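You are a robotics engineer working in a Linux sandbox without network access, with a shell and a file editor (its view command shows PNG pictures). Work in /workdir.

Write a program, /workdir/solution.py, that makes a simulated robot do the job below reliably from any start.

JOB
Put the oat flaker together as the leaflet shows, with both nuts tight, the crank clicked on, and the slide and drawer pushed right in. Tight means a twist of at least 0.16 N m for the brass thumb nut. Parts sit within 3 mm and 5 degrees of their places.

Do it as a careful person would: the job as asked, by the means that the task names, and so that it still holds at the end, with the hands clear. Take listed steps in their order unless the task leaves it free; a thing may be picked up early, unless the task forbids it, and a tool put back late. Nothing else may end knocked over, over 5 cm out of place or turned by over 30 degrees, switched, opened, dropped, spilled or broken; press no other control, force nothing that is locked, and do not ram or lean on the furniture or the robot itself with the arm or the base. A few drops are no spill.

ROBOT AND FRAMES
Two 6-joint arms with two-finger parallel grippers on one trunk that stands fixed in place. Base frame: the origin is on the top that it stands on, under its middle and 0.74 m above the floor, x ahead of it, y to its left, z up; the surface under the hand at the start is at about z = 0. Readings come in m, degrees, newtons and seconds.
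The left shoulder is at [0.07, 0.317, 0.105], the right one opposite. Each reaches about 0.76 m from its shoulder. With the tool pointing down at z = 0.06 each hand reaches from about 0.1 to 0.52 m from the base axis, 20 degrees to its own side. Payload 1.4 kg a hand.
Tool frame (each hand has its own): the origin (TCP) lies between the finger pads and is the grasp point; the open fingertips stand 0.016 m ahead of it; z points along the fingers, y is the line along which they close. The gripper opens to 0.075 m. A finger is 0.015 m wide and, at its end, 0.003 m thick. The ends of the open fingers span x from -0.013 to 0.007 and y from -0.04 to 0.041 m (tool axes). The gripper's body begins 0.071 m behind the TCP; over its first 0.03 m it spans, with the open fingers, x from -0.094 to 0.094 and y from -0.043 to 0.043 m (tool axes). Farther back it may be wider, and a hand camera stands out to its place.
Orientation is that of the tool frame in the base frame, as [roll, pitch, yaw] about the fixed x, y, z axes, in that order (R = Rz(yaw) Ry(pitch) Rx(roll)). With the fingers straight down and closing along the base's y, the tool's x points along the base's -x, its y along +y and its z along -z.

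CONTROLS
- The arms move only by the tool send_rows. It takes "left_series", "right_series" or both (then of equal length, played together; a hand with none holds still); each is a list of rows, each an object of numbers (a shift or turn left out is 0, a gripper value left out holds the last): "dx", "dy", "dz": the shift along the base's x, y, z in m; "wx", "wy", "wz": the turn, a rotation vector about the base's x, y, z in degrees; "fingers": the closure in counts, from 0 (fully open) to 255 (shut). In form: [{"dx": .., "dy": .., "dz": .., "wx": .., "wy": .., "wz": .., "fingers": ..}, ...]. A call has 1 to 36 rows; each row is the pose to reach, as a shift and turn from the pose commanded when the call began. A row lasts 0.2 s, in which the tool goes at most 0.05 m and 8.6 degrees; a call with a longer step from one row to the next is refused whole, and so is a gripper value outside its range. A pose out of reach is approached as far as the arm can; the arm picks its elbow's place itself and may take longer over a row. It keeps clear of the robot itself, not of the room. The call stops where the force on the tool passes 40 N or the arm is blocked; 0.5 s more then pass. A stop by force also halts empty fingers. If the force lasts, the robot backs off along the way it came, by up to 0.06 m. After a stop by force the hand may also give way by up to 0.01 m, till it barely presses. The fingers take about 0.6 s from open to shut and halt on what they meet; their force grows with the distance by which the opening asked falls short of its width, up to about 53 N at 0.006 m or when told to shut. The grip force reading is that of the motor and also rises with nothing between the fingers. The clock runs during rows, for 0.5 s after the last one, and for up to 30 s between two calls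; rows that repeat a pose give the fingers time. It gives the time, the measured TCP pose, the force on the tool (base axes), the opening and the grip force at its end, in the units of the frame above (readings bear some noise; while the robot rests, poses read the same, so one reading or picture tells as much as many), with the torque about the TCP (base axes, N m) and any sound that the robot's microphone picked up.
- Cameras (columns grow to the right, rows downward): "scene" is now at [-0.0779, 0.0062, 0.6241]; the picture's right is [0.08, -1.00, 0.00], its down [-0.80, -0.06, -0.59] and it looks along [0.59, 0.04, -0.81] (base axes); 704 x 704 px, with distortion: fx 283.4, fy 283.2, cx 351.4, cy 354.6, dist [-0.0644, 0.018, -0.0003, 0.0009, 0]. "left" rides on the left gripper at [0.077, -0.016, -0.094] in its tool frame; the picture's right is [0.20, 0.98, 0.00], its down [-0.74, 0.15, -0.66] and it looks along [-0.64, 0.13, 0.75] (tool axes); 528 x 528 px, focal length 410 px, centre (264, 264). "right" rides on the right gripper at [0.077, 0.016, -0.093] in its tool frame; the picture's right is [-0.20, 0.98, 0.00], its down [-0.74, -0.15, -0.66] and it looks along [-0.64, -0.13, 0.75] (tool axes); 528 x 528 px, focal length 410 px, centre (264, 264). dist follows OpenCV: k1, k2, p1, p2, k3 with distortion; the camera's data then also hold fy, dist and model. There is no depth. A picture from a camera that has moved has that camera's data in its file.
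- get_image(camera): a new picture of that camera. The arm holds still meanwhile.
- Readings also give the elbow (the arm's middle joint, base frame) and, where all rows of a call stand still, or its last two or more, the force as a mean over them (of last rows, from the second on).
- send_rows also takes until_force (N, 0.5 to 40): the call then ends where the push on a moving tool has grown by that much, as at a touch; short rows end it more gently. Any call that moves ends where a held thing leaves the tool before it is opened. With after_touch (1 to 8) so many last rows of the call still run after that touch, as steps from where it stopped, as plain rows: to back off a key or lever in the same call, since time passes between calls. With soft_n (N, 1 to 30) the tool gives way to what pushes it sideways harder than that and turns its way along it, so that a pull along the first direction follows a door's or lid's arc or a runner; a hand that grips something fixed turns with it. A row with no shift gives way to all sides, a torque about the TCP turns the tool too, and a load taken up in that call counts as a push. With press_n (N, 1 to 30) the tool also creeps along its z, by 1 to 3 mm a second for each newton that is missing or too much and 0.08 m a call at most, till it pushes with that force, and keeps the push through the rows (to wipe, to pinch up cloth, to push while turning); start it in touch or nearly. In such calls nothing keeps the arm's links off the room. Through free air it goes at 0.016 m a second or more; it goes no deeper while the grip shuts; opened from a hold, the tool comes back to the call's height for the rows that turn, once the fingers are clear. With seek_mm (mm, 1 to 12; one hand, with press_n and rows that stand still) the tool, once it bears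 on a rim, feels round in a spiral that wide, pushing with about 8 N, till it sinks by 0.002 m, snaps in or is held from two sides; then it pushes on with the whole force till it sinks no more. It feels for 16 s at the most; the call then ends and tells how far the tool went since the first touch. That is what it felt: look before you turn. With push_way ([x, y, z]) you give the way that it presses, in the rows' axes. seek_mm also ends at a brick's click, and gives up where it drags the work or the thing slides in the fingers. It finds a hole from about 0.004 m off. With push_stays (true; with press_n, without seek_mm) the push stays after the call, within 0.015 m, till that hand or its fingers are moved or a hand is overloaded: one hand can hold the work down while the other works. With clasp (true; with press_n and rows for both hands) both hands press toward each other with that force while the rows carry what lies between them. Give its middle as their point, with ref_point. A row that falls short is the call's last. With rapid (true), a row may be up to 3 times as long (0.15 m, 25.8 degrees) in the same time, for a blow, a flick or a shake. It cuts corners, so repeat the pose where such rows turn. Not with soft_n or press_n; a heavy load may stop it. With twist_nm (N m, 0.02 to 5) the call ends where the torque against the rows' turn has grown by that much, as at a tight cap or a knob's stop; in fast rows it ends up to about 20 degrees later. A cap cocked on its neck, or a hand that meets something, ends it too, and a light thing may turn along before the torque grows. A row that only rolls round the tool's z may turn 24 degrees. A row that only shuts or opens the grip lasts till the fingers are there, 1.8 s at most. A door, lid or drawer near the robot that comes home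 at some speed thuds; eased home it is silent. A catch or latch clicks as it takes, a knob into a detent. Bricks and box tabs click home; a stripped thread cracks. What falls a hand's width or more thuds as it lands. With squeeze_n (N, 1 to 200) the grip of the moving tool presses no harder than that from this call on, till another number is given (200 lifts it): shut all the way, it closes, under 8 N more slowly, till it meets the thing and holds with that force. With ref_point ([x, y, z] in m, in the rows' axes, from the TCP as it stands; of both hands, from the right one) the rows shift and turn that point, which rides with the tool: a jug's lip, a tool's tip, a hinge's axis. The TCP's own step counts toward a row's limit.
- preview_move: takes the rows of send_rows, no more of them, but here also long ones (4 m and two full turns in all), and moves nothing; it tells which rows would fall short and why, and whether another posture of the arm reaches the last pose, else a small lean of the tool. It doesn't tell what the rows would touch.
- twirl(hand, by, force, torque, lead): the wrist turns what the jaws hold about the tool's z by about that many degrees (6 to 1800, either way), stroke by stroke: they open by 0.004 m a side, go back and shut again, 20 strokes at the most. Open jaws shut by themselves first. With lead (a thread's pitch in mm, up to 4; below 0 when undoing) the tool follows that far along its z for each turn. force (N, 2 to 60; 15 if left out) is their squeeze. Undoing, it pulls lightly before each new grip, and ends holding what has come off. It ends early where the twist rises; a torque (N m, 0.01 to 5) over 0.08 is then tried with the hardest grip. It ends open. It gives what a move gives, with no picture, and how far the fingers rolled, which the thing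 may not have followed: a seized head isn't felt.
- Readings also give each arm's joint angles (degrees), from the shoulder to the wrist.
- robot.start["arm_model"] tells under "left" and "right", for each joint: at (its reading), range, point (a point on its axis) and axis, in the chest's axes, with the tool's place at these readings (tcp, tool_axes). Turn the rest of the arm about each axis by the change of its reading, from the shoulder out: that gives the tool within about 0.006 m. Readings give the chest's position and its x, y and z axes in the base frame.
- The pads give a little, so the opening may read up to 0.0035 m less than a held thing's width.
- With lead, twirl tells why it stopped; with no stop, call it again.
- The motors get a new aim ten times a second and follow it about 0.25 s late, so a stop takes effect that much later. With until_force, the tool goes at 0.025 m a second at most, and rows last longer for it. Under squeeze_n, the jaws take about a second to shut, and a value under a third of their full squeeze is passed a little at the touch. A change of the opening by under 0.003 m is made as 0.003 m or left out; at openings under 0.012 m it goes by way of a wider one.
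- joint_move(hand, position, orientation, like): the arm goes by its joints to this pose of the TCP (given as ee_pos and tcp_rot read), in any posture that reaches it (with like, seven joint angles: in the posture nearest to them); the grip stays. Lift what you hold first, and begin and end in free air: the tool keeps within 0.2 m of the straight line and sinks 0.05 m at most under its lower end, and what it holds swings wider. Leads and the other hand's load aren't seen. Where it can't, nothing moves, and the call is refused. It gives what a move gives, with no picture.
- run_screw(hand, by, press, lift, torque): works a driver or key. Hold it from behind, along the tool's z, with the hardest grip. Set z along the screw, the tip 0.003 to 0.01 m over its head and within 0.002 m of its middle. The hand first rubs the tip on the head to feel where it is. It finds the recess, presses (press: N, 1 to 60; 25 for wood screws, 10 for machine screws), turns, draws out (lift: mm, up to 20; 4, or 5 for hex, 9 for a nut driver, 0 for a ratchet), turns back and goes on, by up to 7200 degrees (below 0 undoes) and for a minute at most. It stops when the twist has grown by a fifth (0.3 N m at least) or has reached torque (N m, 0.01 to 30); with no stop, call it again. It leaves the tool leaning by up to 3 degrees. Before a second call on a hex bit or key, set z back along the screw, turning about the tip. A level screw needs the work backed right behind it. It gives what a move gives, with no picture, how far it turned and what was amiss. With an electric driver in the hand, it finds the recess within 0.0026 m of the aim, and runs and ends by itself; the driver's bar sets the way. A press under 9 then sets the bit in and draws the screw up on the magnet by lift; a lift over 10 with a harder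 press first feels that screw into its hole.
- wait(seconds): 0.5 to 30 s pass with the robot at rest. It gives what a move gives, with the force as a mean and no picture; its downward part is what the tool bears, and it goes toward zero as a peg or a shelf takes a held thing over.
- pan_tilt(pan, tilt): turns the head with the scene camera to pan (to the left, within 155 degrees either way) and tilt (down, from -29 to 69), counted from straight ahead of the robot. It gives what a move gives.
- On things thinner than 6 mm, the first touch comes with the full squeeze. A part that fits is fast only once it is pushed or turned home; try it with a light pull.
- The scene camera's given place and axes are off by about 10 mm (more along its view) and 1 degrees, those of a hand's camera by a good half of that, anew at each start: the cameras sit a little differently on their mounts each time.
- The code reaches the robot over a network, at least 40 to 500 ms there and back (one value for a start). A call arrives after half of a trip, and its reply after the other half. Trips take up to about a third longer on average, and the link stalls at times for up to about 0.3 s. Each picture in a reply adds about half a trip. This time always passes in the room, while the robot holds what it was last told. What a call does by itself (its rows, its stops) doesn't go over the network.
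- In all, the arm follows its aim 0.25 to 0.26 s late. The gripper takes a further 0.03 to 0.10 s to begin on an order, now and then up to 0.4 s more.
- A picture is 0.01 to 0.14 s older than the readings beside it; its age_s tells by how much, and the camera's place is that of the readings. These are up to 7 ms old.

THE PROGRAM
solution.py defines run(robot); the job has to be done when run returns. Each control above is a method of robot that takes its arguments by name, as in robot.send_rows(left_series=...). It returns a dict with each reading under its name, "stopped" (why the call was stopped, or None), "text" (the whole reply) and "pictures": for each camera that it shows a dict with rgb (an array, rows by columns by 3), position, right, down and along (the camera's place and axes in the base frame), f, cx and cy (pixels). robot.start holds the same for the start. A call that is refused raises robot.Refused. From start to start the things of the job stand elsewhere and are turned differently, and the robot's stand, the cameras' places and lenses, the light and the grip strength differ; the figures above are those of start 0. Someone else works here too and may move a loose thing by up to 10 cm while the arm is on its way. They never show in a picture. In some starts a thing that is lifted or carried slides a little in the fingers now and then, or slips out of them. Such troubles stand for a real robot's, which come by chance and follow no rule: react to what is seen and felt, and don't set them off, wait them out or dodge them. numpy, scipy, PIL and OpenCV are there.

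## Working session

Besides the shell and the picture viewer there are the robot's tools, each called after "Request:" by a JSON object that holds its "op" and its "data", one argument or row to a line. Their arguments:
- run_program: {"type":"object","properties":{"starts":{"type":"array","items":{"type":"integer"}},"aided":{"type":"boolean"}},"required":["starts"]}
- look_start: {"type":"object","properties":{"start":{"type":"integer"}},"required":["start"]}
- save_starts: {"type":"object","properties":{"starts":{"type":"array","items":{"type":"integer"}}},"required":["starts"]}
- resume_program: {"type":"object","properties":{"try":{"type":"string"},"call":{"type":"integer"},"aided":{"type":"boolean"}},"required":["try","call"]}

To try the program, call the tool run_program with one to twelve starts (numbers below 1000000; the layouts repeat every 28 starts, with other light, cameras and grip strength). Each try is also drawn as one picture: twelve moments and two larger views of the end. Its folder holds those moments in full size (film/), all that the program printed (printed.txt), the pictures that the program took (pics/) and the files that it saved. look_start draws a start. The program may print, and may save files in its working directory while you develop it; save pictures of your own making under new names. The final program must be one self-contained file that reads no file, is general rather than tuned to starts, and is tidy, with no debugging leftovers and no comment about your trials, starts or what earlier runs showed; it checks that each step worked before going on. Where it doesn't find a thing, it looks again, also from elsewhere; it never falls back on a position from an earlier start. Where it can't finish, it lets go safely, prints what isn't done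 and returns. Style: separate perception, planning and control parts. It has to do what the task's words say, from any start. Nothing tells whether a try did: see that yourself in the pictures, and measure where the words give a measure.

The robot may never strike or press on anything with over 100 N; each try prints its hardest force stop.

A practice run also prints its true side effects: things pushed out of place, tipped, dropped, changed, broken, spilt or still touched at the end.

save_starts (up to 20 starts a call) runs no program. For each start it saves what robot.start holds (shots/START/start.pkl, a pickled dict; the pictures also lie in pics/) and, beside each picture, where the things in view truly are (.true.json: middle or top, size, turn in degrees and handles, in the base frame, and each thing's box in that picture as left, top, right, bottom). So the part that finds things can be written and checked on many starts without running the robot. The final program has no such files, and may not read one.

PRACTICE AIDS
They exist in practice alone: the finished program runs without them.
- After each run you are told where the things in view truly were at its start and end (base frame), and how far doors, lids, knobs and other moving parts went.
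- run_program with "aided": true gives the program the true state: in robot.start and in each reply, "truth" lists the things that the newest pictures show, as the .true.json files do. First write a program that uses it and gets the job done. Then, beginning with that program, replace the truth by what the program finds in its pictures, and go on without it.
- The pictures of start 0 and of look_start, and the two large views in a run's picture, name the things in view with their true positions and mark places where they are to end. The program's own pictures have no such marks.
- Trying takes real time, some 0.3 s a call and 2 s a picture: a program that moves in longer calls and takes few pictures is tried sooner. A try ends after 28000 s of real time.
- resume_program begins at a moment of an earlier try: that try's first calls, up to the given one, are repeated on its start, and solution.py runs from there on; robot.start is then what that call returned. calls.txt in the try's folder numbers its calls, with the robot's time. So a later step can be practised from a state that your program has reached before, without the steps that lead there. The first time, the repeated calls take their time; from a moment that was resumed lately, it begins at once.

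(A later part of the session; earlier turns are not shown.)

```bash
cd /workdir; ls; wc -l src/*.py
```

```text
dev
old
pics
runs
shots
snap
solution.py
src
start0
view
    86 src/a_geometry.py
   127 src/b_shapes.py
   144 src/c_parts.py
    81 src/d_kinematics.py
   192 src/e_world.py
   232 src/f_vision.py
   301 src/g_perception.py
   153 src/g_survey.py
   396 src/h_planning.py
   151 src/h_seats.py
   138 src/i_control.py
   239 src/j_skills.py
   174 src/k_handling.py
   117 src/l_fastening.py
   130 src/m_job.py
  2661 total
```

```bash
cd /workdir; cat src/a_geometry.py src/b_shapes.py src/c_parts.py src/d_kinematics.py
```

```text
import collections
import functools
import itertools

import cv2
import numpy as np
from scipy import ndimage
from scipy.optimize import least_squares
from scipy.sparse.csgraph import dijkstra
from scipy.spatial import ConvexHull, cKDTree
from scipy.spatial.transform import Rotation

# =====================================================================================
# Geometry.  Poses are 4x4 matrices, lengths are metres and angles are degrees.
# =====================================================================================

MM = 0.001
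X, Y, Z = np.eye(3)


def pose(position=(0, 0, 0), rotation=None):
    T = np.eye(4)
    T[:3, 3] = position
    if rotation is not None:
        T[:3, :3] = rotation
    return T


def shift(x=0.0, y=0.0, z=0.0):
    return pose((x, y, z))


def turn(axis, degrees):
    return pose(rotation=cv2.Rodrigues(np.asarray(axis, float) * np.radians(degrees))[0])


def inverse(T):
    return pose(-T[:3, :3].T @ T[:3, 3], T[:3, :3].T)


def apply(T, points):
    return np.asarray(points, float) @ T[:3, :3].T + T[:3, 3]


def yaw_of(T):
    return np.degrees(np.arctan2(T[1, 0], T[0, 0]))


def wrap(angle, period=360.0):
    return (angle + period / 2) % period - period / 2


def norm(v):
    return float(np.linalg.norm(v))


def unit(v):
    return np.asarray(v, float) / max(norm(v), 1e-12)


def rotation_vector(R):
    return np.degrees(Rotation.from_matrix(R[:3, :3]).as_rotvec())


def difference(A, B):
    """Shift and rotation vector that take pose A to pose B, in the axes they are given in."""
    return np.r_[B[:3, 3] - A[:3, 3], rotation_vector(B[:3, :3] @ A[:3, :3].T)]


def displaced(T, step):
    """Pose T after a shift and a turn about its own origin, as given by difference()."""
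    return pose(T[:3, 3] + step[:3], turn(step[3:], 1.0)[:3, :3] @ T[:3, :3])


def lifted(T, height):
    return shift(z=height) @ T


def between(A, B, step=0.01, step_angle=3.0):
    """Poses on the straight way from A to B, without A."""
    d = difference(A, B)
    n = max(1, int(np.ceil(max(norm(d[:3]) / step, norm(d[3:]) / step_angle))))
    return [displaced(A, d * i / n) for i in range(1, n + 1)]


FINGERS_DOWN = turn(Y, 180)
# =====================================================================================
# Shapes: unions of convex solids, with the points on their edges that a camera can see
# =====================================================================================


class Solid:
    """Convex hull of points given in millimetres.  Shallow creases count only as outlines."""

    def __init__(self, points, weight=1.0):
        self.points = np.array(points, float) * MM
        self.weight = weight
        hull = ConvexHull(self.points)
        self.planes = hull.equations[np.unique(np.round(hull.equations, 7), axis=0, return_index=True)[1]]
        self.edges = []
        for i, (corners, neighbours) in enumerate(zip(hull.simplices, hull.neighbors)):
            for k, j in enumerate(neighbours):
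                normals = hull.equations[[i, j], :3]
                if i < j and normals[0] @ normals[1] < 0.99999:
                    self.edges.append((*self.points[np.delete(corners, k)], *normals))


def block(xs, ys, zs, weight=1.0):
    return Solid(list(itertools.product(xs, ys, zs)), weight)


def ring(axis, middle, radius, level, sides=28):
    """Corners of a circle around a line along the given axis (0, 1 or 2)."""
    angles = np.arange(sides) * 2 * np.pi / sides
    flat = np.array(middle) + radius * np.stack([np.cos(angles), np.sin(angles)], 1)
    return np.insert(flat, axis, level, axis=1)


def lathed(axis, middle, profile, weight=1.0, sides=28):
    """Solid of revolution; the profile lists (place along the axis, radius)."""
    return Solid(np.vstack([ring(axis, middle, radius, level, sides) for level, radius in profile]), weight)


def rod(axis, middle, radius, ends, weight=1.0, sides=28):
    return lathed(axis, middle, [(end, radius) for end in ends], weight, sides)


class Shape:
    """Solids, plus lines drawn on them, sampled into edge points."""

    def __init__(self, solids, lines=(), spacing=0.002, clear=False):
        self.solids, self.clear = solids, clear
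        corners = np.vstack([s.points for s in solids])
        self.low, self.high = corners.min(0), corners.max(0)
        self.middle = (self.low + self.high) / 2
        self.radius = np.linalg.norm(corners - self.middle, axis=1).max()
        self.planes = np.vstack([s.planes for s in solids])
        self.first_plane = np.cumsum([0] + [len(s.planes) for s in solids[:-1]])
        self.boxes = np.array([(s.points.min(0), s.points.max(0)) for s in solids])
        self.corners = corners
        edges = [(*edge, s.weight) for s in solids for edge in s.edges if s.weight > 0]
        for line in lines:
            line = np.array(line, float) * MM
            edges += [(a, b, 0 * X, 0 * X, 1.0) for a, b in zip(line, line[1:])]
        rows = []
        for a, b, n1, n2, weight in edges:
            n = max(1, int(round(norm(b - a) / spacing)))
            share = weight * min(1.0, norm(b - a) / n / spacing)
            rows += [np.r_[a + (b - a) * (i + 0.5) / n, unit(b - a), n1, n2, share] for i in range(n)]
        rows = np.array(rows).reshape(-1, 13)
        rows = rows[self._on_crease(rows[:, :3], rows[:, 3:6], rows[:, 6:9], rows[:, 9:12])]
        self.points, self.tangents, self.weights = rows[:, :3], rows[:, 3:6], rows[:, 12]
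        self.normals = rows[:, 6:12].reshape(-1, 2, 3)
        self.smooth = (self.normals[:, 0] * self.normals[:, 1]).sum(1) > 0.92

    def depth(self, points):
        """Roughly how far outside the shape the points are; negative inside."""
        heights = points @ self.planes[:, :3].T + self.planes[:, 3]
        return np.maximum.reduceat(heights, self.first_plane, axis=1).min(1)

    def distance(self, points):
        """Like depth, but close to the true distance off edges and corners too."""
        heights = np.maximum.reduceat(points @ self.planes[:, :3].T + self.planes[:, 3], self.first_plane, axis=1)
        beyond = np.maximum(np.maximum(self.boxes[:, 0] - points[:, None], points[:, None] - self.boxes[:, 1]), 0)
        return np.where(heights > 0, np.maximum(heights, np.sqrt((beyond * beyond).sum(2))), heights).min(1)

    def spheres(self):
        """Rows of x, y, z, radius that stand for the shape when it is carried."""
        points = np.vstack([self.corners, self.points])
        cells = np.round(points / np.clip(self.radius / 5, 0.008, 0.018))
        points = points[np.unique(cells, axis=0, return_index=True)[1]]
        return np.c_[points, np.zeros(len(points))]

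    def _on_crease(self, points, tangents, n1, n2):
        """Drops the edge points that are buried, or that lie on a flat joint of two solids."""
        if len(points) == 0:
            return np.zeros(0, bool)
        across = np.cross(tangents, n1)
        angles = (np.arange(24) + 0.37) * np.pi / 12
        filled = sum(self.depth(points + 5e-5 * (np.cos(a) * n1 + np.sin(a) * across)) < 0 for a in angles)
        shallow = (n1 * n2).sum(1) > 0.92
        return (filled < 24) & ((filled != 12) | shallow) | (np.abs(n1).sum(1) == 0)

    def hides(self, eye, points, grow=0.0):
        """Which of the points are behind the shape as seen from the eye, both in its own frame."""
        rays = points - eye
        length = np.linalg.norm(rays, axis=1)
        to_middle = self.middle - eye
        along = rays @ to_middle / length
        near = (to_middle @ to_middle - along ** 2 < (self.radius + grow) ** 2) & (length > along - self.radius)
        hidden = np.zeros(len(points), bool)
        if near.any():
            height = self.planes[:, :3] @ eye + self.planes[:, 3] - grow + 4e-5
            slope = (rays[near] / length[near, None]) @ self.planes[:, :3].T
            reach = -height / np.where(np.abs(slope) < 1e-9, 1e-9, slope)
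            enter = np.maximum.reduceat(np.where(slope <= -1e-9, reach, 0), self.first_plane, axis=1)
            leave = np.minimum.reduceat(np.where(slope > -1e-9, reach, 9), self.first_plane, axis=1)
            hidden[near] = ((enter < leave) & (enter < length[near, None] - 3e-4)).any(1)
        return hidden

    def seen_from(self, eye):
        """Indices of the edge points that the shape itself leaves visible from the eye."""
        facing = np.einsum("nkj,nj->nk", self.normals, eye - self.points) > 0
        drawn = ~self.normals.any(axis=(1, 2))
        index = np.flatnonzero(np.where(self.smooth, facing[:, 0] != facing[:, 1], facing.any(1) | drawn))
        return index[~self.hides(eye, self.points[index])]


def merged(members):
    """One shape out of pairs of a shape and its pose."""
    return Shape([Solid(apply(T, solid.points) / MM, solid.weight) for shape, T in members for solid in shape.solids],
                 spacing=0.003)
# =====================================================================================
# The things, in millimetres.  Each is drawn as it sits in the flaker: x to the back, y to the left.
# =====================================================================================

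BOTH = (1, -1)
CHEEK_TOP, STUD_TOP, STUD_Y, SLOT_X, GROOVE_X = 130.5, 157.6, 51.3, 15.55, 38.15
SLOT_FLOOR, GROOVE_FLOOR, BASE_TOP, CHEEK_IN, CHEEK_OUT, CHEEK_END = 107.9, 78.8, 17.8, 39.35, 63.15, 50.0
HOPPER_TOP, HOPPER_FRONT, MOUTH = 106.2, 42.0, (20.1, 25.0)


def circle(axis, middle, radius, level):
    corners = ring(axis, middle, radius, level)
    return np.vstack([corners, corners[:1]])


def knob(axis, middle, radius, start, end):
    edge = np.sign(end - start)
    return lathed(axis, middle, [(start, radius - 3), (start + edge, radius - 1), (start + 3 * edge, radius),
                                 (end - 3 * edge, radius), (end - edge, radius - 1), (end, radius - 3)], 0.3, 20)


def frame_shape():
    solids = [block((-75.3, 59.6), (-75.3, 75.3), (1.5, BASE_TOP)),
              block((41.8, CHEEK_END), (-CHEEK_IN, CHEEK_IN), (BASE_TOP, 76.1)), block((-3, 23), (-101, 101), (0, 7), 0)]
    for side in BOTH:
        ys, upper = (CHEEK_IN * side, CHEEK_OUT * side), (GROOVE_FLOOR, CHEEK_TOP)
        solids += [block((-CHEEK_END, CHEEK_END), ys, (BASE_TOP, GROOVE_FLOOR)),
                   block((-24.1, 24.1), ys, (GROOVE_FLOOR, SLOT_FLOOR)), block((-7, 7), ys, (SLOT_FLOOR, CHEEK_TOP)),
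                   rod(2, (0, side * STUD_Y), 2.8, (CHEEK_TOP, STUD_TOP), 0.7, 18)]
        for end in BOTH:
            solids += [block((24.1 * end, 35.8 * end), ys, upper), block((40.5 * end, CHEEK_END * end), ys, upper),
                       block((35.8 * end, 40.5 * end), (44.3 * side, CHEEK_OUT * side), upper)]
    return Shape(solids, spacing=0.0025)


def bush_shape():
    solids = [block((-4.7, 4.7), (-15.4, 15.4), (0.3, 5.6), 0.6)]
    for side in BOTH:
        solids.append(block((4.7 * side, 8 * side), (-15.4, 15.4), (0.3, 21.4)))
        solids += [block((8 * side, 10.85 * side), (13 * end, 15.4 * end), (0.3, 21.4)) for end in BOTH]
    return Shape(solids, spacing=0.001)


def roller_shape(right_end, *collar):
    drum = lathed(1, (0, 0), [(-34, 14), (-33, 15), (33, 15), (34, 14)], 0.6)
    return Shape([drum, rod(1, (0, 0), 4, (-right_end, 80), sides=18), *collar], spacing=0.0015)


def clamp_shape():
    feet = [block((end * SLOT_X - 3.3, end * SLOT_X + 3.3), (-8.1, 8.1), (-7.5, 0)) for end in BOTH]
    return Shape([block((-31, 31), (-12, 12), (0, 17)), *feet], [circle(2, (0, 0), 3.5, 17)], 0.001)


def crank_shape():
    grip = lathed(1, (0, -75), [(-20, 7.5), (-23, 9.6), (-72, 9.6), (-75, 7.5)], 0.7, 20)
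    arm = Solid(np.vstack([ring(1, (0, z), 6.7, y, 16) for z in (0, -75) for y in (-19.7, -13.7)]))
    return Shape([rod(1, (0, 0), 10, (-19.7, 0)), arm, grip], spacing=0.0012)


def hopper_shape():
    solids = [block((31.8 * end, 35.2 * end), (-36, 36), (-6, 0), 0.5) for end in BOTH]
    sections = ((HOPPER_FRONT, 37.8, 40), (31.9, 20.8, 40), (60.2, 60.2, 92.7), (54.3, 54.3, 92.7))
    for side in BOTH:
        wall = (54.3 * side, 60.2 * side)
        solids += [block(wall, (-60.2, 60.2), (92.7, HOPPER_TOP)), block((-54.3, 54.3), wall, (92.7, HOPPER_TOP)),
                   block((31.9 * side, HOPPER_FRONT * side), (-37.8, 37.8), (0, 40)),
                   block((-31.9, 31.9), (20.8 * side, 37.8 * side), (0, 40)),
                   Solid([(x * side, y * end, z) for x, y, z in sections for end in BOTH]),
                   Solid([(x * end, y * side, z) for x, y, z in sections for end in BOTH])]
    slot = [(-HOPPER_FRONT, 26.4 * side, MOUTH[level]) for side, level in ((1, 0), (-1, 0), (-1, 1), (1, 1), (1, 0))]
    return Shape(solids, [slot])


def slide_shape():
    return Shape([block((0, 78.2), (-25.5, 25.5), (0, 3.4)), block((-15.5, 0), (-14.45, 14.45), (0, 17.2))], spacing=0.0012)


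def drawer_shape():
    solids = [block((0, 90.2), (-38.2, 38.2), (0, 3.5)), block((-7.85, 0), (-45.9, 45.9), (0, 56.5))]
    solids += [block((0, 90.2), (38.2 * side, 33.5 * side), (3.5, 51.2)) for side in BOTH]
    solids += [block(xs, (-33.5, 33.5), (3.5, 51.2)) for xs in ((0, 3.7), (85.5, 90.2))]
    return Shape(solids + [rod(0, (0, 29.8), 5.5, (-7.85, -18.7), 0.5, 18), knob(0, (0, 29.8), 11, -18.7, -30.1)])


def lid_shape():
    return Shape([block((-61.2, 61.2), (-61.2, 61.2), (0, 7.8)), block((-53.2, 53.2), (-53.2, 53.2), (-6, 0), 0.3),
                  rod(2, (0, 0), 6.1, (7.8, 25.5), 0.5, 18), knob(2, (0, 0), 12.9, 25.5, 32.7)])


def rest_shape():
    bars = [block((-47, 47), (side * 46, side * 58), (0, 24), 0.5) for side in BOTH]
    return Shape(bars + [block((-12, 12), (-46, 46), (0, 4.2), 0.3)])


def leaflet_shape():
    board = [(x + thickness, y, z) for x, z in ((0, 0), (137, 264)) for y in (-211, 211) for thickness in (0, 2)]
    return Shape([Solid(board), block((2, 190), (-211, 211), (0, 3), 0)], spacing=0.006)


FRAME, BUSH, CLAMP, CRANK = frame_shape(), bush_shape(), clamp_shape(), crank_shape()
HOPPER, SLIDE, DRAWER, LID, REST = hopper_shape(), slide_shape(), drawer_shape(), lid_shape(), rest_shape()
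SHORT_ROLLER = roller_shape(80)
LONG_ROLLER = roller_shape(92, rod(1, (0, 0), 8, (-80, -72), 1.5))
LEAFLET, BOWL = leaflet_shape(), Shape([lathed(2, (0, 0), [(0, 35), (35, 72), (74, 95)])], spacing=0.004)
GUARD = Shape([block((-1.9, 1.9), (-43.5, 43.5), (0, 60))], spacing=0.0015, clear=True)
GUARD_BLOCK = Shape([block((-38, 38), (-30, 30), (0, 17.7))])
NUT = Shape([rod(2, (0, 0), 11.9, (0, 16))], [circle(2, (0, 0), 4.1, z) for z in (0, 16)], 0.001)

FINGER_OUTLINE = np.array([(-57.9, 2.86, -43.8), (-16.65, 0.05, 1.85), (-4.2, 0.05, 15.6), (6.1, 0.05, 15.65),
                           (6.85, 2.7, 16), (7, 7.55, -11.6), (7.1, 22.9, -48.8)])


@functools.lru_cache(maxsize=None)
def hand_shape(opening_mm):
    """The fingers and the gripper's body in the tool frame; they only hide other things."""
    knee = [(-28, 1, -11.6), (-28, 7.5, -11.6), (7, 0.5, -11.6), FINGER_OUTLINE[5]]
    blade = [*FINGER_OUTLINE[1:5], (-4.2, 2.7, 15.6), *knee]
    root = [(7.2, 30, -68), (7.2, 2.5, -68), (-85, 3, -68), (-85, 26, -68), *knee]
    solids = [Solid((np.array(points) + [0, opening_mm / 2, 0]) * [1, side, 1], 0)
              for points in (blade, root) for side in BOTH]
    return Shape(solids + [block((-97, 8), (-48, 48), (-92, -66), 0), rod(2, (-44, 0), 32, (-92, -180), 0, 8)])


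def outline_shape(opening_mm):
    """The outline of the fingers as the hand's own camera sees it."""
    lines = [(FINGER_OUTLINE + [0, opening_mm / 2, 0]) * [1, side, 1] for side in BOTH]
    return Shape([block((-94, 8), (-48, 48), (-110, -100), 0)], lines, 0.001)


FINGER_SECTIONS = [(14.2, -5.4, 3), (11, -8.4, 3.3), (7, -12, 4), (2, -16.5, 5), (-4, -22, 6), (-12, -29, 8),
                   (-22, -38, 12), (-34, -49, 17), (-48, -62, 23), (-60, -97, 25)]
BODY_SPHERES = [(x, y, -82, 20) for x in (-80, -45, -10) for y in (-26, 0, 26)] + [
    (-44, 0, -112, 34), (-44, 0, -150, 38), (10, 0, -112, 14), (35, 0, -110, 14), (60, 0, -108, 14)]


@functools.lru_cache(maxsize=None)
def hand_spheres(opening_mm, camera_y_mm):
    """Rows of x, y, z, radius that cover the hand, in the tool frame."""
    rows = BODY_SPHERES + [(87, camera_y_mm, -105, 20)]
    for z, far, thickness in FINGER_SECTIONS:
        radius = thickness / 2
        for x in np.linspace(far + radius, 7 - radius, int((7 - far - thickness) / max(4, 1.6 * radius)) + 2):
            rows += [(x, side * (opening_mm / 2 + radius), z, radius) for side in BOTH]
    return np.array(rows) * MM
# =====================================================================================
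# Kinematics
# =====================================================================================


class Kinematics:
    """Closed-form model of one arm.  Joint rows are [base, shoulder, elbow, pitch, yaw, roll], as read.

    Its errors are the joints' offsets (6), the mount's and the tool's displacement (6 each) and the
    sag of three joints.  Without errors it is the model that the robot itself uses.
    """

    SHOULDER = np.array([0.02, 0.105])
    UPPER, FORE, FORE_BEND, WRIST = 0.264, float(np.hypot(0.245, 0.06)), 13.761, 0.074
    TCP_FROM_WRIST = np.array([0.044, 0.0, 0.1663])
    USUAL_ERRORS = np.r_[0, 0.2, 0.2, 0.7, 0, 0, np.zeros(4), -0.5, 0, -0.0004, 0, -0.0004, np.zeros(3), 1, 1, 1]
    ERROR_SPREADS = np.r_[1.5, 0.6, 0.8, 1.3, 1.5, 1.8, [0.002] * 3, 0.4, 0.6, 0.01, [0.0012] * 3, [0.2] * 3, [0.3] * 3]

    def __init__(self, description, errors=np.zeros(21)):
        self.description, self.errors = description, errors
        self.mount = displaced(shift(*description["point"][0][:2]), errors[6:12])
        self.tool = shift(*self.TCP_FROM_WRIST) @ displaced(np.eye(4), errors[12:18])
        limits = np.array(description["range"], float)[[0, 1, 3, 4, 5, 6]]
        limits[[0, 5]] *= np.sign(description["axis"][0][2])
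        self.low, self.high = limits.min(1), limits.max(1)
        self.low[4], self.high[4] = 15, 165

    def _misreading(self, q):
        a = np.radians(q)
        lean = a[:, 1:4].sum(1)
        slant = np.cos(lean) * np.cos(a[:, 4])
        sag = np.zeros_like(q)
        sag[:, 1] = self.errors[18] * (0.37 * np.sin(a[:, 1]) + 0.27 * np.sin(a[:, 1] + a[:, 2] - 0.24))
        sag[:, 3] = self.errors[19] * 0.64 * np.sin(lean)
        sag[:, 4] = -self.errors[20] * (0.25 * slant + 0.12 * np.tanh(10 * slant))
        return self.errors[:6] + sag

    def solve(self, poses):
        """Joint angles for tool poses, and how many degrees each solution is within the limits."""
        T = inverse(self.mount) @ np.asarray(poses).reshape(-1, 4, 4) @ inverse(self.tool)
        tx, tz, wrist = T[:, :3, 0], T[:, :3, 2], T[:, :3, 3]
        azimuth = np.arctan2(wrist[:, 1], wrist[:, 0])
        out = np.stack([np.cos(azimuth), np.sin(azimuth), 0 * azimuth], 1)
        lean = np.arctan2((tz * out).sum(1), tz[:, 2]) % (2 * np.pi)
        r = np.hypot(wrist[:, 0], wrist[:, 1]) - self.WRIST * np.sin(lean) - self.SHOULDER[0]
        h = wrist[:, 2] - self.WRIST * np.cos(lean) - self.SHOULDER[1]
        cosine = (r * r + h * h - self.UPPER ** 2 - self.FORE ** 2) / (2 * self.UPPER * self.FORE)
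        bend = np.arccos(np.clip(cosine, -1, 1))
        shoulder = np.arctan2(r, h) - np.arctan2(self.FORE * np.sin(bend), self.UPPER + self.FORE * np.cos(bend))
        hinge = out * np.cos(lean)[:, None] - Z * np.sin(lean)[:, None]
        yaw = np.arccos(np.clip((tz * np.cross(Z, out)).sum(1), -1, 1))
        roll = np.arctan2((np.cross(hinge, tx) * tz).sum(1), (hinge * tx).sum(1))
        true = np.degrees(np.stack([azimuth, shoulder, bend, lean - shoulder - bend, yaw, roll], 1))
        true += [0, 0, self.FORE_BEND, -self.FORE_BEND, 0, 0]
        q = true - self._misreading(true - self.errors[:6])
        margin = np.minimum(q - self.low, self.high - q).min(1)
        return q, np.minimum(margin, (0.965 - cosine) * 100)

    def chain(self, joints):
        """Tool poses, and the shoulder, elbow, pitch joint and wrist points, for rows of joints."""
        q = np.asarray(joints, float).reshape(-1, 6)
        a = np.radians(q + self._misreading(q))
        out = np.stack([np.cos(a[:, 0]), np.sin(a[:, 0]), 0 * a[:, 0]], 1)

        def link(angle):
            return out * np.sin(angle)[:, None] + Z * np.cos(angle)[:, None]

        lean = a[:, 1:4].sum(1)
        shoulder = out * self.SHOULDER[0] + Z * self.SHOULDER[1]
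        elbow = shoulder + self.UPPER * link(a[:, 1])
        pitch = elbow + self.FORE * link(a[:, 1] + a[:, 2] - np.radians(self.FORE_BEND))
        wrist = pitch + self.WRIST * link(lean)
        tz = link(lean) * np.sin(a[:, 4:5]) + np.cross(Z, out) * np.cos(a[:, 4:5])
        hinge = link(lean + np.pi / 2)
        tx = hinge * np.cos(a[:, 5:6]) + np.cross(tz, hinge) * np.sin(a[:, 5:6])
        T = np.tile(np.eye(4), (len(a), 1, 1))
        T[:, :3] = np.stack([tx, np.cross(tz, tx), tz, wrist], 2)
        return self.mount @ T @ self.tool, apply(self.mount, np.stack([shoulder, elbow, pitch, wrist], 1))

    def tool_pose(self, joints):
        return self.chain(joints)[0][0]
```

```bash
cd /workdir; cat src/e_world.py src/h_seats.py
```

```text
# =====================================================================================
# The world: the kinds of part, the ways to hold them, and where everything is believed to be
# =====================================================================================

FINGERTIP = 0.016


def pinches(centre, closing, width, depths, cost=0.0, along=None, leans=range(-180, 180, 10)):
    """Grasps that close along one axis, with the fingertips reaching so many mm past the centre.

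    Gives rows of (tool pose in the part's frame, width, cost), one for each lean about the closing
    axis, counted from the direction given as along.
    """
    closing = unit(closing)
    if along is None:
        along = -Z if abs(closing[2]) < 0.5 else X
    rows = []
    for lean, depth, side in itertools.product(leans, depths, BOTH):
        z = turn(closing, lean)[:3, :3] @ along
        rotation = np.stack([np.cross(side * closing, z), side * closing, z], 1)
        position = np.array(centre) * MM + z * (depth * MM - FINGERTIP)
        rows.append((pose(position, rotation), width * MM, cost + 0.5 * (depths[0] - depth)))
    return rows


def turns(axis, step, period=360):
    return [turn(axis, angle) for angle in np.arange(0, period, step)]


def fingers_fit(shape, grasp, width):
    spheres = hand_spheres(int(width / MM) + 5, 0)
    return (shape.distance(apply(grasp, spheres[:, :3])) > spheres[:, 3]).all()


class Kind:
    """A sort of thing.

    lying lists the turns in which it can rest on the table, the usual one first; alike lists the turns
    that leave it looking the same; the tint is its redness and yellowness against the table's.
    What is set out facing the robot is turned from it by the angle named facing at the most.
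    """

    def __init__(self, name, shape, count=1, tint=None, lying=(np.eye(4),), alike=(np.eye(4),), grasps=(), facing=180):
        self.name, self.shape, self.count, self.tint = name, shape, count, tint
        self.alike, self.facing = list(alike), facing
        self.lying = [lifted(T, -apply(T, shape.corners)[:, 2].min()) for T in lying]
        grasps = [row for row in grasps if fingers_fit(shape, *row[:2])]
        self.grasps, self.widths, self.costs = (np.array([row[k] for row in grasps]) for k in range(3))

    def yaws(self, place, step, most=180):
        """The turns about the upright that make a difference to a thing that lies so."""
        up = place[2, :3]
        yaws = np.arange(0, 360 / sum(up @ T[:3, :3] @ up > 0.99 for T in self.alike), step)
        return yaws[np.abs(wrap(yaws)) <= most]

    def at(self, spot, yaw, lying):
        """The pose in which its middle is over a spot on the table."""
        place = turn(Z, yaw) @ lying
        return shift(*(spot - apply(place, self.shape.middle))[:2]) @ place


def roller_grasps():
    return [row for spin in turns(Y, 15) for y in (-12, 0, 12) for row in
            pinches((0, y, 0), spin[:3, 0], 30, [5], abs(y) / 6, -spin[:3, 2], range(-40, 41, 20))]


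def round_grasps(height, width, depths):
    return [row for spin in turns(Z, 15, 180) for row in
            pinches((0, 0, height), spin[:3, 0], width, depths, leans=range(-60, 61, 10))]


def hopper_grasps():
    return [row for side in turns(Z, 90) for row in
            pinches(side[:3, :3] @ [57.25, 0, 100], side[:3, 0], 5.9, [5.5], leans=range(-60, 61, 10))]


def drawer_grasps():
    leans = range(-60, 61, 10)
    sides = [row for side in BOTH for x, cost in ((20, 0), (45, 1)) for row in
             pinches((x, 35.85 * side, 40), Y, 4.7, [8], cost, leans=leans)]
    ends = [row for x, width in ((-2.1, 11.5), (87.85, 4.7)) for row in pinches((x, 0, 46), X, width, [8, 4], 1, leans=leans)]
    return sides + ends


def crank_grasps():
    return [row for side in BOTH for z in (-22, -30) for row in
            pinches((0, -16.7, z), Y, 6, [4], (z < -25) * 1.5, side * X, range(-50, 51, 10))]


HALF_TURNS = turns(Z, 180)
WEIGHTS = {"bush": 0.4, "short roller": 2.8, "long roller": 2.9, "guard": 0.2, "clamp": 0.5, "nut": 0.5, "crank": 0.8,
           "hopper": 2.2, "slide": 0.6, "drawer": 0.95, "lid": 1.2}
KINDS = {kind.name: kind for kind in (
    Kind("leaflet", LEAFLET, tint=(0.21, -0.02), facing=30), Kind("frame", FRAME, tint=(0.48, 0.22), facing=60),
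    Kind("hopper", HOPPER, tint=(0.56, 0.24), grasps=hopper_grasps()),
    Kind("bowl", BOWL, tint=(0.2, -0.06), alike=turns(Z, 15)),
    Kind("drawer", DRAWER, tint=(0.54, 0.2), grasps=drawer_grasps()),
    Kind("lid", LID, tint=(0.54, 0.09), alike=turns(Z, 90), grasps=round_grasps(29, 25.8, [8])),
    Kind("roller rest", REST), Kind("guard block", GUARD_BLOCK, alike=HALF_TURNS),
    Kind("long roller", LONG_ROLLER, alike=turns(Y, 15), grasps=roller_grasps()),
    Kind("short roller", SHORT_ROLLER, alike=[flip @ spin for flip in HALF_TURNS for spin in turns(Y, 15)],
         grasps=roller_grasps()),
    Kind("guard", GUARD, 2, alike=HALF_TURNS, grasps=pinches((0, 0, 50), X, 3.8, [7, 4], leans=range(-60, 61, 10))),
    Kind("slide", SLIDE, tint=(0.21, -0.05), grasps=pinches((-8.5, 0, 10), Y, 28.8, [4], leans=range(-60, 61, 10))),
    Kind("clamp", CLAMP, 2, (0.22, -0.11), alike=HALF_TURNS, grasps=pinches((0, 0, 10), Y, 24, [5, 3])),
    Kind("crank", CRANK, tint=(0.42, -0.02), lying=[turn(Y, -90), turn(Y, 90)], grasps=crank_grasps(), facing=60),
    Kind("nut", NUT, 2, (0.75, 0.56), alike=turns(Z, 15), grasps=round_grasps(9, 23.8, [4])),
    Kind("bush", BUSH, 4, (1.04, 0.35), alike=HALF_TURNS,
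         grasps=pinches((0, 0, 10), Y, 30.8, [5.5, 3.5]) + pinches((0, 0, 13), X, 19, [4], 4),
         lying=[np.eye(4), turn(X, 180), turn(Y, 90), turn(X, 90)]))}
STANDS = {
    "full roller rest": (("roller rest", np.eye(4)), ("long roller", shift(-0.0313, 0, 0.024)),
                         ("short roller", shift(0.0313, 0, 0.024))),
    "full guard block": (("guard block", np.eye(4)), ("guard", shift(-0.024, 0, 0.005)), ("guard", shift(0.024, 0, 0.005)))}
KINDS.update({name: Kind(name, merged([(KINDS[member].shape, T) for member, T in STANDS[name]]), tint=(0.25, -0.03), **more)
              for name, more in zip(STANDS, ({"facing": 60}, {"alike": HALF_TURNS}))})
STOOD = {member: name for name, members in STANDS.items() for member, _ in members}
SET_OUT = [kind for kind in KINDS.values() if kind.name not in STOOD]


class Thing:
    """One thing in the room.  While an arm holds it, its pose follows from that arm's."""

    def __init__(self, kind, place):
        self.kind, self.shape = kind, kind.shape
        self.place, self.fitted, self.tumbled = place, False, False
        self.holder = self.grip = self.grasped = self.width = None

    @property
    def pose(self):
        return self.place if self.holder is None else self.holder.pose @ self.grip

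    @property
    def middle(self):
        return apply(self.pose, self.shape.middle)

    @property
    def dropped(self):
        return self.holder.opening < 0.5 * self.width

    @property
    def top(self):
        return apply(self.pose, self.shape.corners)[:, 2].max()


def obstacle(place, xs, ys, zs):
    return Thing(Kind("obstacle", Shape([block(xs, ys, zs, 0)])), place)


class World:
    """The frame, the other things and the two arms."""

    def __init__(self, arms):
        self.arms, self.frame, self.table, self.lost = arms, None, None, []
        self.things = [obstacle(np.eye(4), (-50, 50), (-50, 50), (0, 50)),
                       obstacle(np.eye(4), (-110, 25), (-25, 25), (0, 700))]
        self.things += [obstacle(arm.nominal.mount, (-38, 38), (-102, 102), (0, 2)) for arm in arms]

    def add(self, name, place):
        self.things.append(Thing(KINDS[name], place))
        return self.things[-1]

    def lose(self, thing):
        """Strikes a thing off that is not where it was thought to be."""
        self.lost.append(thing)
        self.things.remove(thing)

    def unpack(self, stand):
        """Counts a stand and the parts on it as separate things from now on."""
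        self.things.remove(stand)
        for name, T in STANDS[stand.kind.name]:
            self.add(name, stand.place @ T)

    def missing(self, kind):
        return len(self.named(kind.name)) < kind.count

    def taken(self, point, but):
        """Whether a point lies in some other thing."""
        return any(norm(point - thing.middle) < 0.012 or thing.shape.distance(apply(inverse(thing.pose), point[None]))[0] < 0.002
                   for thing in self.things if thing is not but)

    def named(self, name):
        return [thing for thing in self.things if thing.kind.name == name]

    def loose(self, name):
        return [thing for thing in self.named(name) if not thing.fitted]

    def other(self, arm):
        return self.arms[1] if arm is self.arms[0] else self.arms[0]

    def load(self, arm):
        return next((thing for thing in self.things if thing.holder is arm), None)
# =====================================================================================
# Planning: the places of the parts in the flaker, and the ways into them
# =====================================================================================

AXLE_HEIGHT, CLAMP_TOP, GUARD_TOP = SLOT_FLOOR + 9.6, CHEEK_TOP + 17, GROOVE_FLOOR + 60
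THREAD_LENGTH, THREAD_PITCH = 6.5, 1.0


class Seat(Stop):
    """The place of a part, given in millimetres in the axes of the base that takes it, and the way into it.

    The part goes in by the depth along inward.  The entry lists shifts, and turns about its leading edge,
    from the pose in which that edge is at the mouth: the first hovers over it and the last is well in.
    The hand lets go where the part is still out by so much.  The view gives the distance, elevation and
    azimuth from which a seat is best seen; if there is one, the free hand looks on from there.  A part
    that is seen to be within the slack of its place sits in it.
    """

    def __init__(self, base, origin, alike, inward, depth, edge, entry, out=0, way=(0, 0, 30), gap=3, push=0.0, view=None,
                 slack=2.4):
        self.base, self.axes, self.edge = base, base.place[:3, :3], apply(base.place, np.add(origin, edge) * MM)
        self.inward, self.depth, self.entry = self.axes @ inward, depth * MM, np.array(entry, float)
        self.home, self.push, self.view = base.place @ pose(np.array(origin) * MM) @ alike, push, view
        self.play, self.slack, self.mouth = max(1.4 * out, 2 * push) * MM, slack * MM, self.edge - self.depth * self.inward
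        route = [pose(-0.012 * self.inward) @ self.at(self.entry[0]), self.at(self.entry[2]), self.at(self.entry[-1])]
        super().__init__(self.out_by(out * MM), self.axes @ way * MM, gap * MM, route, self.mouth)

    def out_by(self, length):
        return pose(-length * self.inward) @ self.home

    def at(self, row):
        moved = self.mouth + self.axes @ row[:3] * MM
        return pose(moved) @ turn(self.axes @ row[3:], 1.0) @ pose(-self.edge) @ self.home

    def out(self, place):
        """How far the leading edge of a part in this pose still has to go."""
        return (self.edge - apply(place @ inverse(self.home), self.edge)) @ self.inward

    def resting(self, _place):
        """The pose at home that is nearest to the given one."""
        return self.home

    def guesses(self, believed):
        """Poses in which a part may have come to rest that was let go in the given one."""
        outs = sorted(np.arange(0, self.depth + 0.002, 0.004), key=lambda out: abs(out - self.out(believed)))
        return [believed] + [self.out_by(out) for out in outs[:8]]

    def holds(self, thing, out=0.0):
        """Whether a part sits as it should, if need be short of home by up to the given length."""
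        place = pose(-np.clip(self.out(thing.place), 0, out) * self.inward) @ self.resting(thing.place)
        off = norm(thing.middle - apply(place, thing.shape.middle))
        return off < self.slack + 0.05 * out and norm(difference(place, thing.place)[3:]) < 4 + 40 * out


class Axle(Seat):
    """The crank's seat, in which it swings down by itself."""

    def swung(self, angle):
        return pose(self.edge) @ pose(rotation=self.axes) @ turn(Y, angle)

    def swing(self, place):
        return np.degrees(np.arctan2(*(self.axes.T @ place[:3, 2])[[0, 2]]))

    def resting(self, place):
        return self.swung(self.swing(place))

    def guesses(self, believed):
        return [self.swung(angle) for angle in sorted(range(-48, 49, 6), key=abs)] + [believed]


def slot_entry(inward, side, tilt, offset, weave):
    """Dips one edge into a slot, sweeps it to the wall on that side, weaves along it and sets the part straight."""
    rows = [(-offset, -4, 0, 1), (-offset, 0, 0, 1), (-offset, 2.6, 0, 1), (-offset / 2, 2.8, 0, 1), (0.5, 3, 0, 1),
            (3.5, 3.2, 0, 1), (4, 3.4, 0.6, 1), (4, 3.6, 1, 1), (4, 3.8, 0, 1), (4, 4, -1, 0.9), (4, 5, 0, 0.7),
            (4, 6.5, 0.4, 0.5), (3, 8.5, -0.3, 0.3), (2, 10.5, 0, 0.15)]
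    across = np.cross(side, inward)
    return [np.r_[side * sweep + inward * into + across * weave * off, across * tilt * part] for sweep, into, off, part in rows]


def corner_entry(inward, sides, tilts, offsets, deep, sweep=1.0):
    """Dips one corner in, sweeps it into the corner of the hole, and takes out the second tilt, then the first."""
    rows = [(-1, -1, -4, 1, 1), (-1, -1, 0, 1, 1), (-1, -1, 2.5, 1, 1), (0, 0, 3, 1, 1), (3, 3, 3.3, 1, 1),
            (4, 4, 3.6, 1, 0.65), (4, 4, 3.8, 1, 0.3), (4, 3, 4, 1, -0.1), (4, 2, 4.5, 0.8, -0.2), (4, 0, 5.5, 0.6, 0),
            (3, -1, 7, 0.4, 0), (2, 1, 9, 0.2, 0), (1, 0, 12, 0.05, 0), (0, 0, 15, 0, 0)]
    rows, sides = np.array(rows), np.array(sides)
    sweeps = np.where(np.arange(len(rows))[:, None] < 3, -np.array(offsets), rows[:, :2] * sweep)
    return np.c_[sweeps @ sides + np.outer(np.minimum(rows[:, 2], deep), inward), rows[:, 3:] * tilts @ np.cross(sides, inward)]


def peg_entry(inward, side, tilt, deep):
    """Hooks the low rim of a hole over a peg, draws it against the peg from that side and sets the part straight."""
    rows = [(1.5, -4, 1), (1.5, -1, 1), (1.5, 1, 1), (1, 2.2, 1), (-1.5, 2.6, 1), (-4, 3, 1), (-5, 3.5, 0.8),
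            (-4, 4.5, 0.5), (-2, 0.7 * deep, 0.25), (0, deep, 0)]
    return [np.r_[side * sweep + inward * into, np.cross(side, inward) * tilt * part] for sweep, into, part in rows]


def straight_entry(inward, deep):
    return [np.r_[inward * into, 0, 0, 0] for into in (-4, 0, deep / 3, 2 * deep / 3, deep)]


def bush_seats(frame, end, side):
    return [Seat(frame, (end * SLOT_X, side * STUD_Y, SLOT_FLOOR), alike, -Z, CHEEK_TOP - SLOT_FLOOR, 8 * end * X,
                 slot_entry(-Z, end * X, 18, 4.5, 5)) for alike in HALF_TURNS]


def roller_seats(frame, end, name):
    return [Seat(frame, (end * SLOT_X, 0, AXLE_HEIGHT), alike, -Z, 17, -4 * Z, straight_entry(-Z, 11), gap=2,
                 slack=5.5) for alike in KINDS[name].alike]


def guard_seats(frame, end):
    return [Seat(frame, (end * GROOVE_X, 0, GROOVE_FLOOR), alike, -Z, CHEEK_TOP - GROOVE_FLOOR, (-1.9, 43.5 * side, 0),
                 corner_entry(-Z, (-X, side * Y), (24, 6), (1.9, 1.8), 15), gap=2) for alike in HALF_TURNS for side in BOTH]


def clamp_seats(frame, side):
    return [Seat(frame, (0, side * STUD_Y, CHEEK_TOP), alike, -Z, STUD_TOP - CHEEK_TOP, (0, 0, 0), peg_entry(-Z, -X, 12, 9))
            for alike in HALF_TURNS]


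def nut_seats(frame, side):
    return [Seat(frame, (0, side * STUD_Y, CLAMP_TOP), alike, -Z, STUD_TOP - CLAMP_TOP, (0, 0, 0), straight_entry(-Z, 7),
                 out=THREAD_LENGTH, gap=4) for alike in KINDS["nut"].alike]


def crank_seats(frame):
    return [Axle(frame, (-SLOT_X, -80, AXLE_HEIGHT), spin, Y, 12, (0, 0, 0), peg_entry(Y, spin[:3, 2], 10, 7),
                 way=22 * spin[:3, 0] * np.sign(spin[2, 0] + 0.5 * spin[0, 0]), gap=4, push=2.0) for spin in turns(Y, 15)]


def hopper_seats(frame):
    return [Seat(frame, (0, 0, GUARD_TOP), np.eye(4), -Z, 31, (0, 0, -6), straight_entry(-Z, 33), way=(0, 0, 22), gap=5,
                 view=(0.2, 15, 45))]


def slide_seats(hopper):
    return [Seat(hopper, (-HOPPER_FRONT, 0, MOUTH[0] + 0.4), np.eye(4), X, 78.2, (78.2, 25.5 * side, 0),
                 corner_entry(X, (-Z, side * Y), (12, 6), (1.5, 1.8), 7, (0.8, 0.6)), out=40, way=(-15, 0, 20),
                 view=(0.17, 20, 50)) for side in BOTH]


def drawer_seats(frame):
    return [Seat(frame, (-CHEEK_END, 0, BASE_TOP + 0.7), np.eye(4), X, 90.2, (90.2, 38.2 * side, 0),
                 np.array(slot_entry(X, side * Y, 8, 4, 0)) * [2, 1, 1, 1, 1, 1] + [0, 0, 3, 0, 0, 0], out=45,
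                 way=(-8, 0, 18), gap=5, view=(0.2, 25, 45)) for side in BOTH]


def lid_seats(hopper):
    return [Seat(hopper, (0, 0, HOPPER_TOP), alike, -Z, 6, (-53.2, 53.2 * side, -6),
                 corner_entry(-Z, (-X, side * Y), (4, 3), (2, 2), 8, 0.5), way=(-15, 0, 15), view=(0.22, 5, 45))
            for alike in KINDS["lid"].alike for side in BOTH]
```

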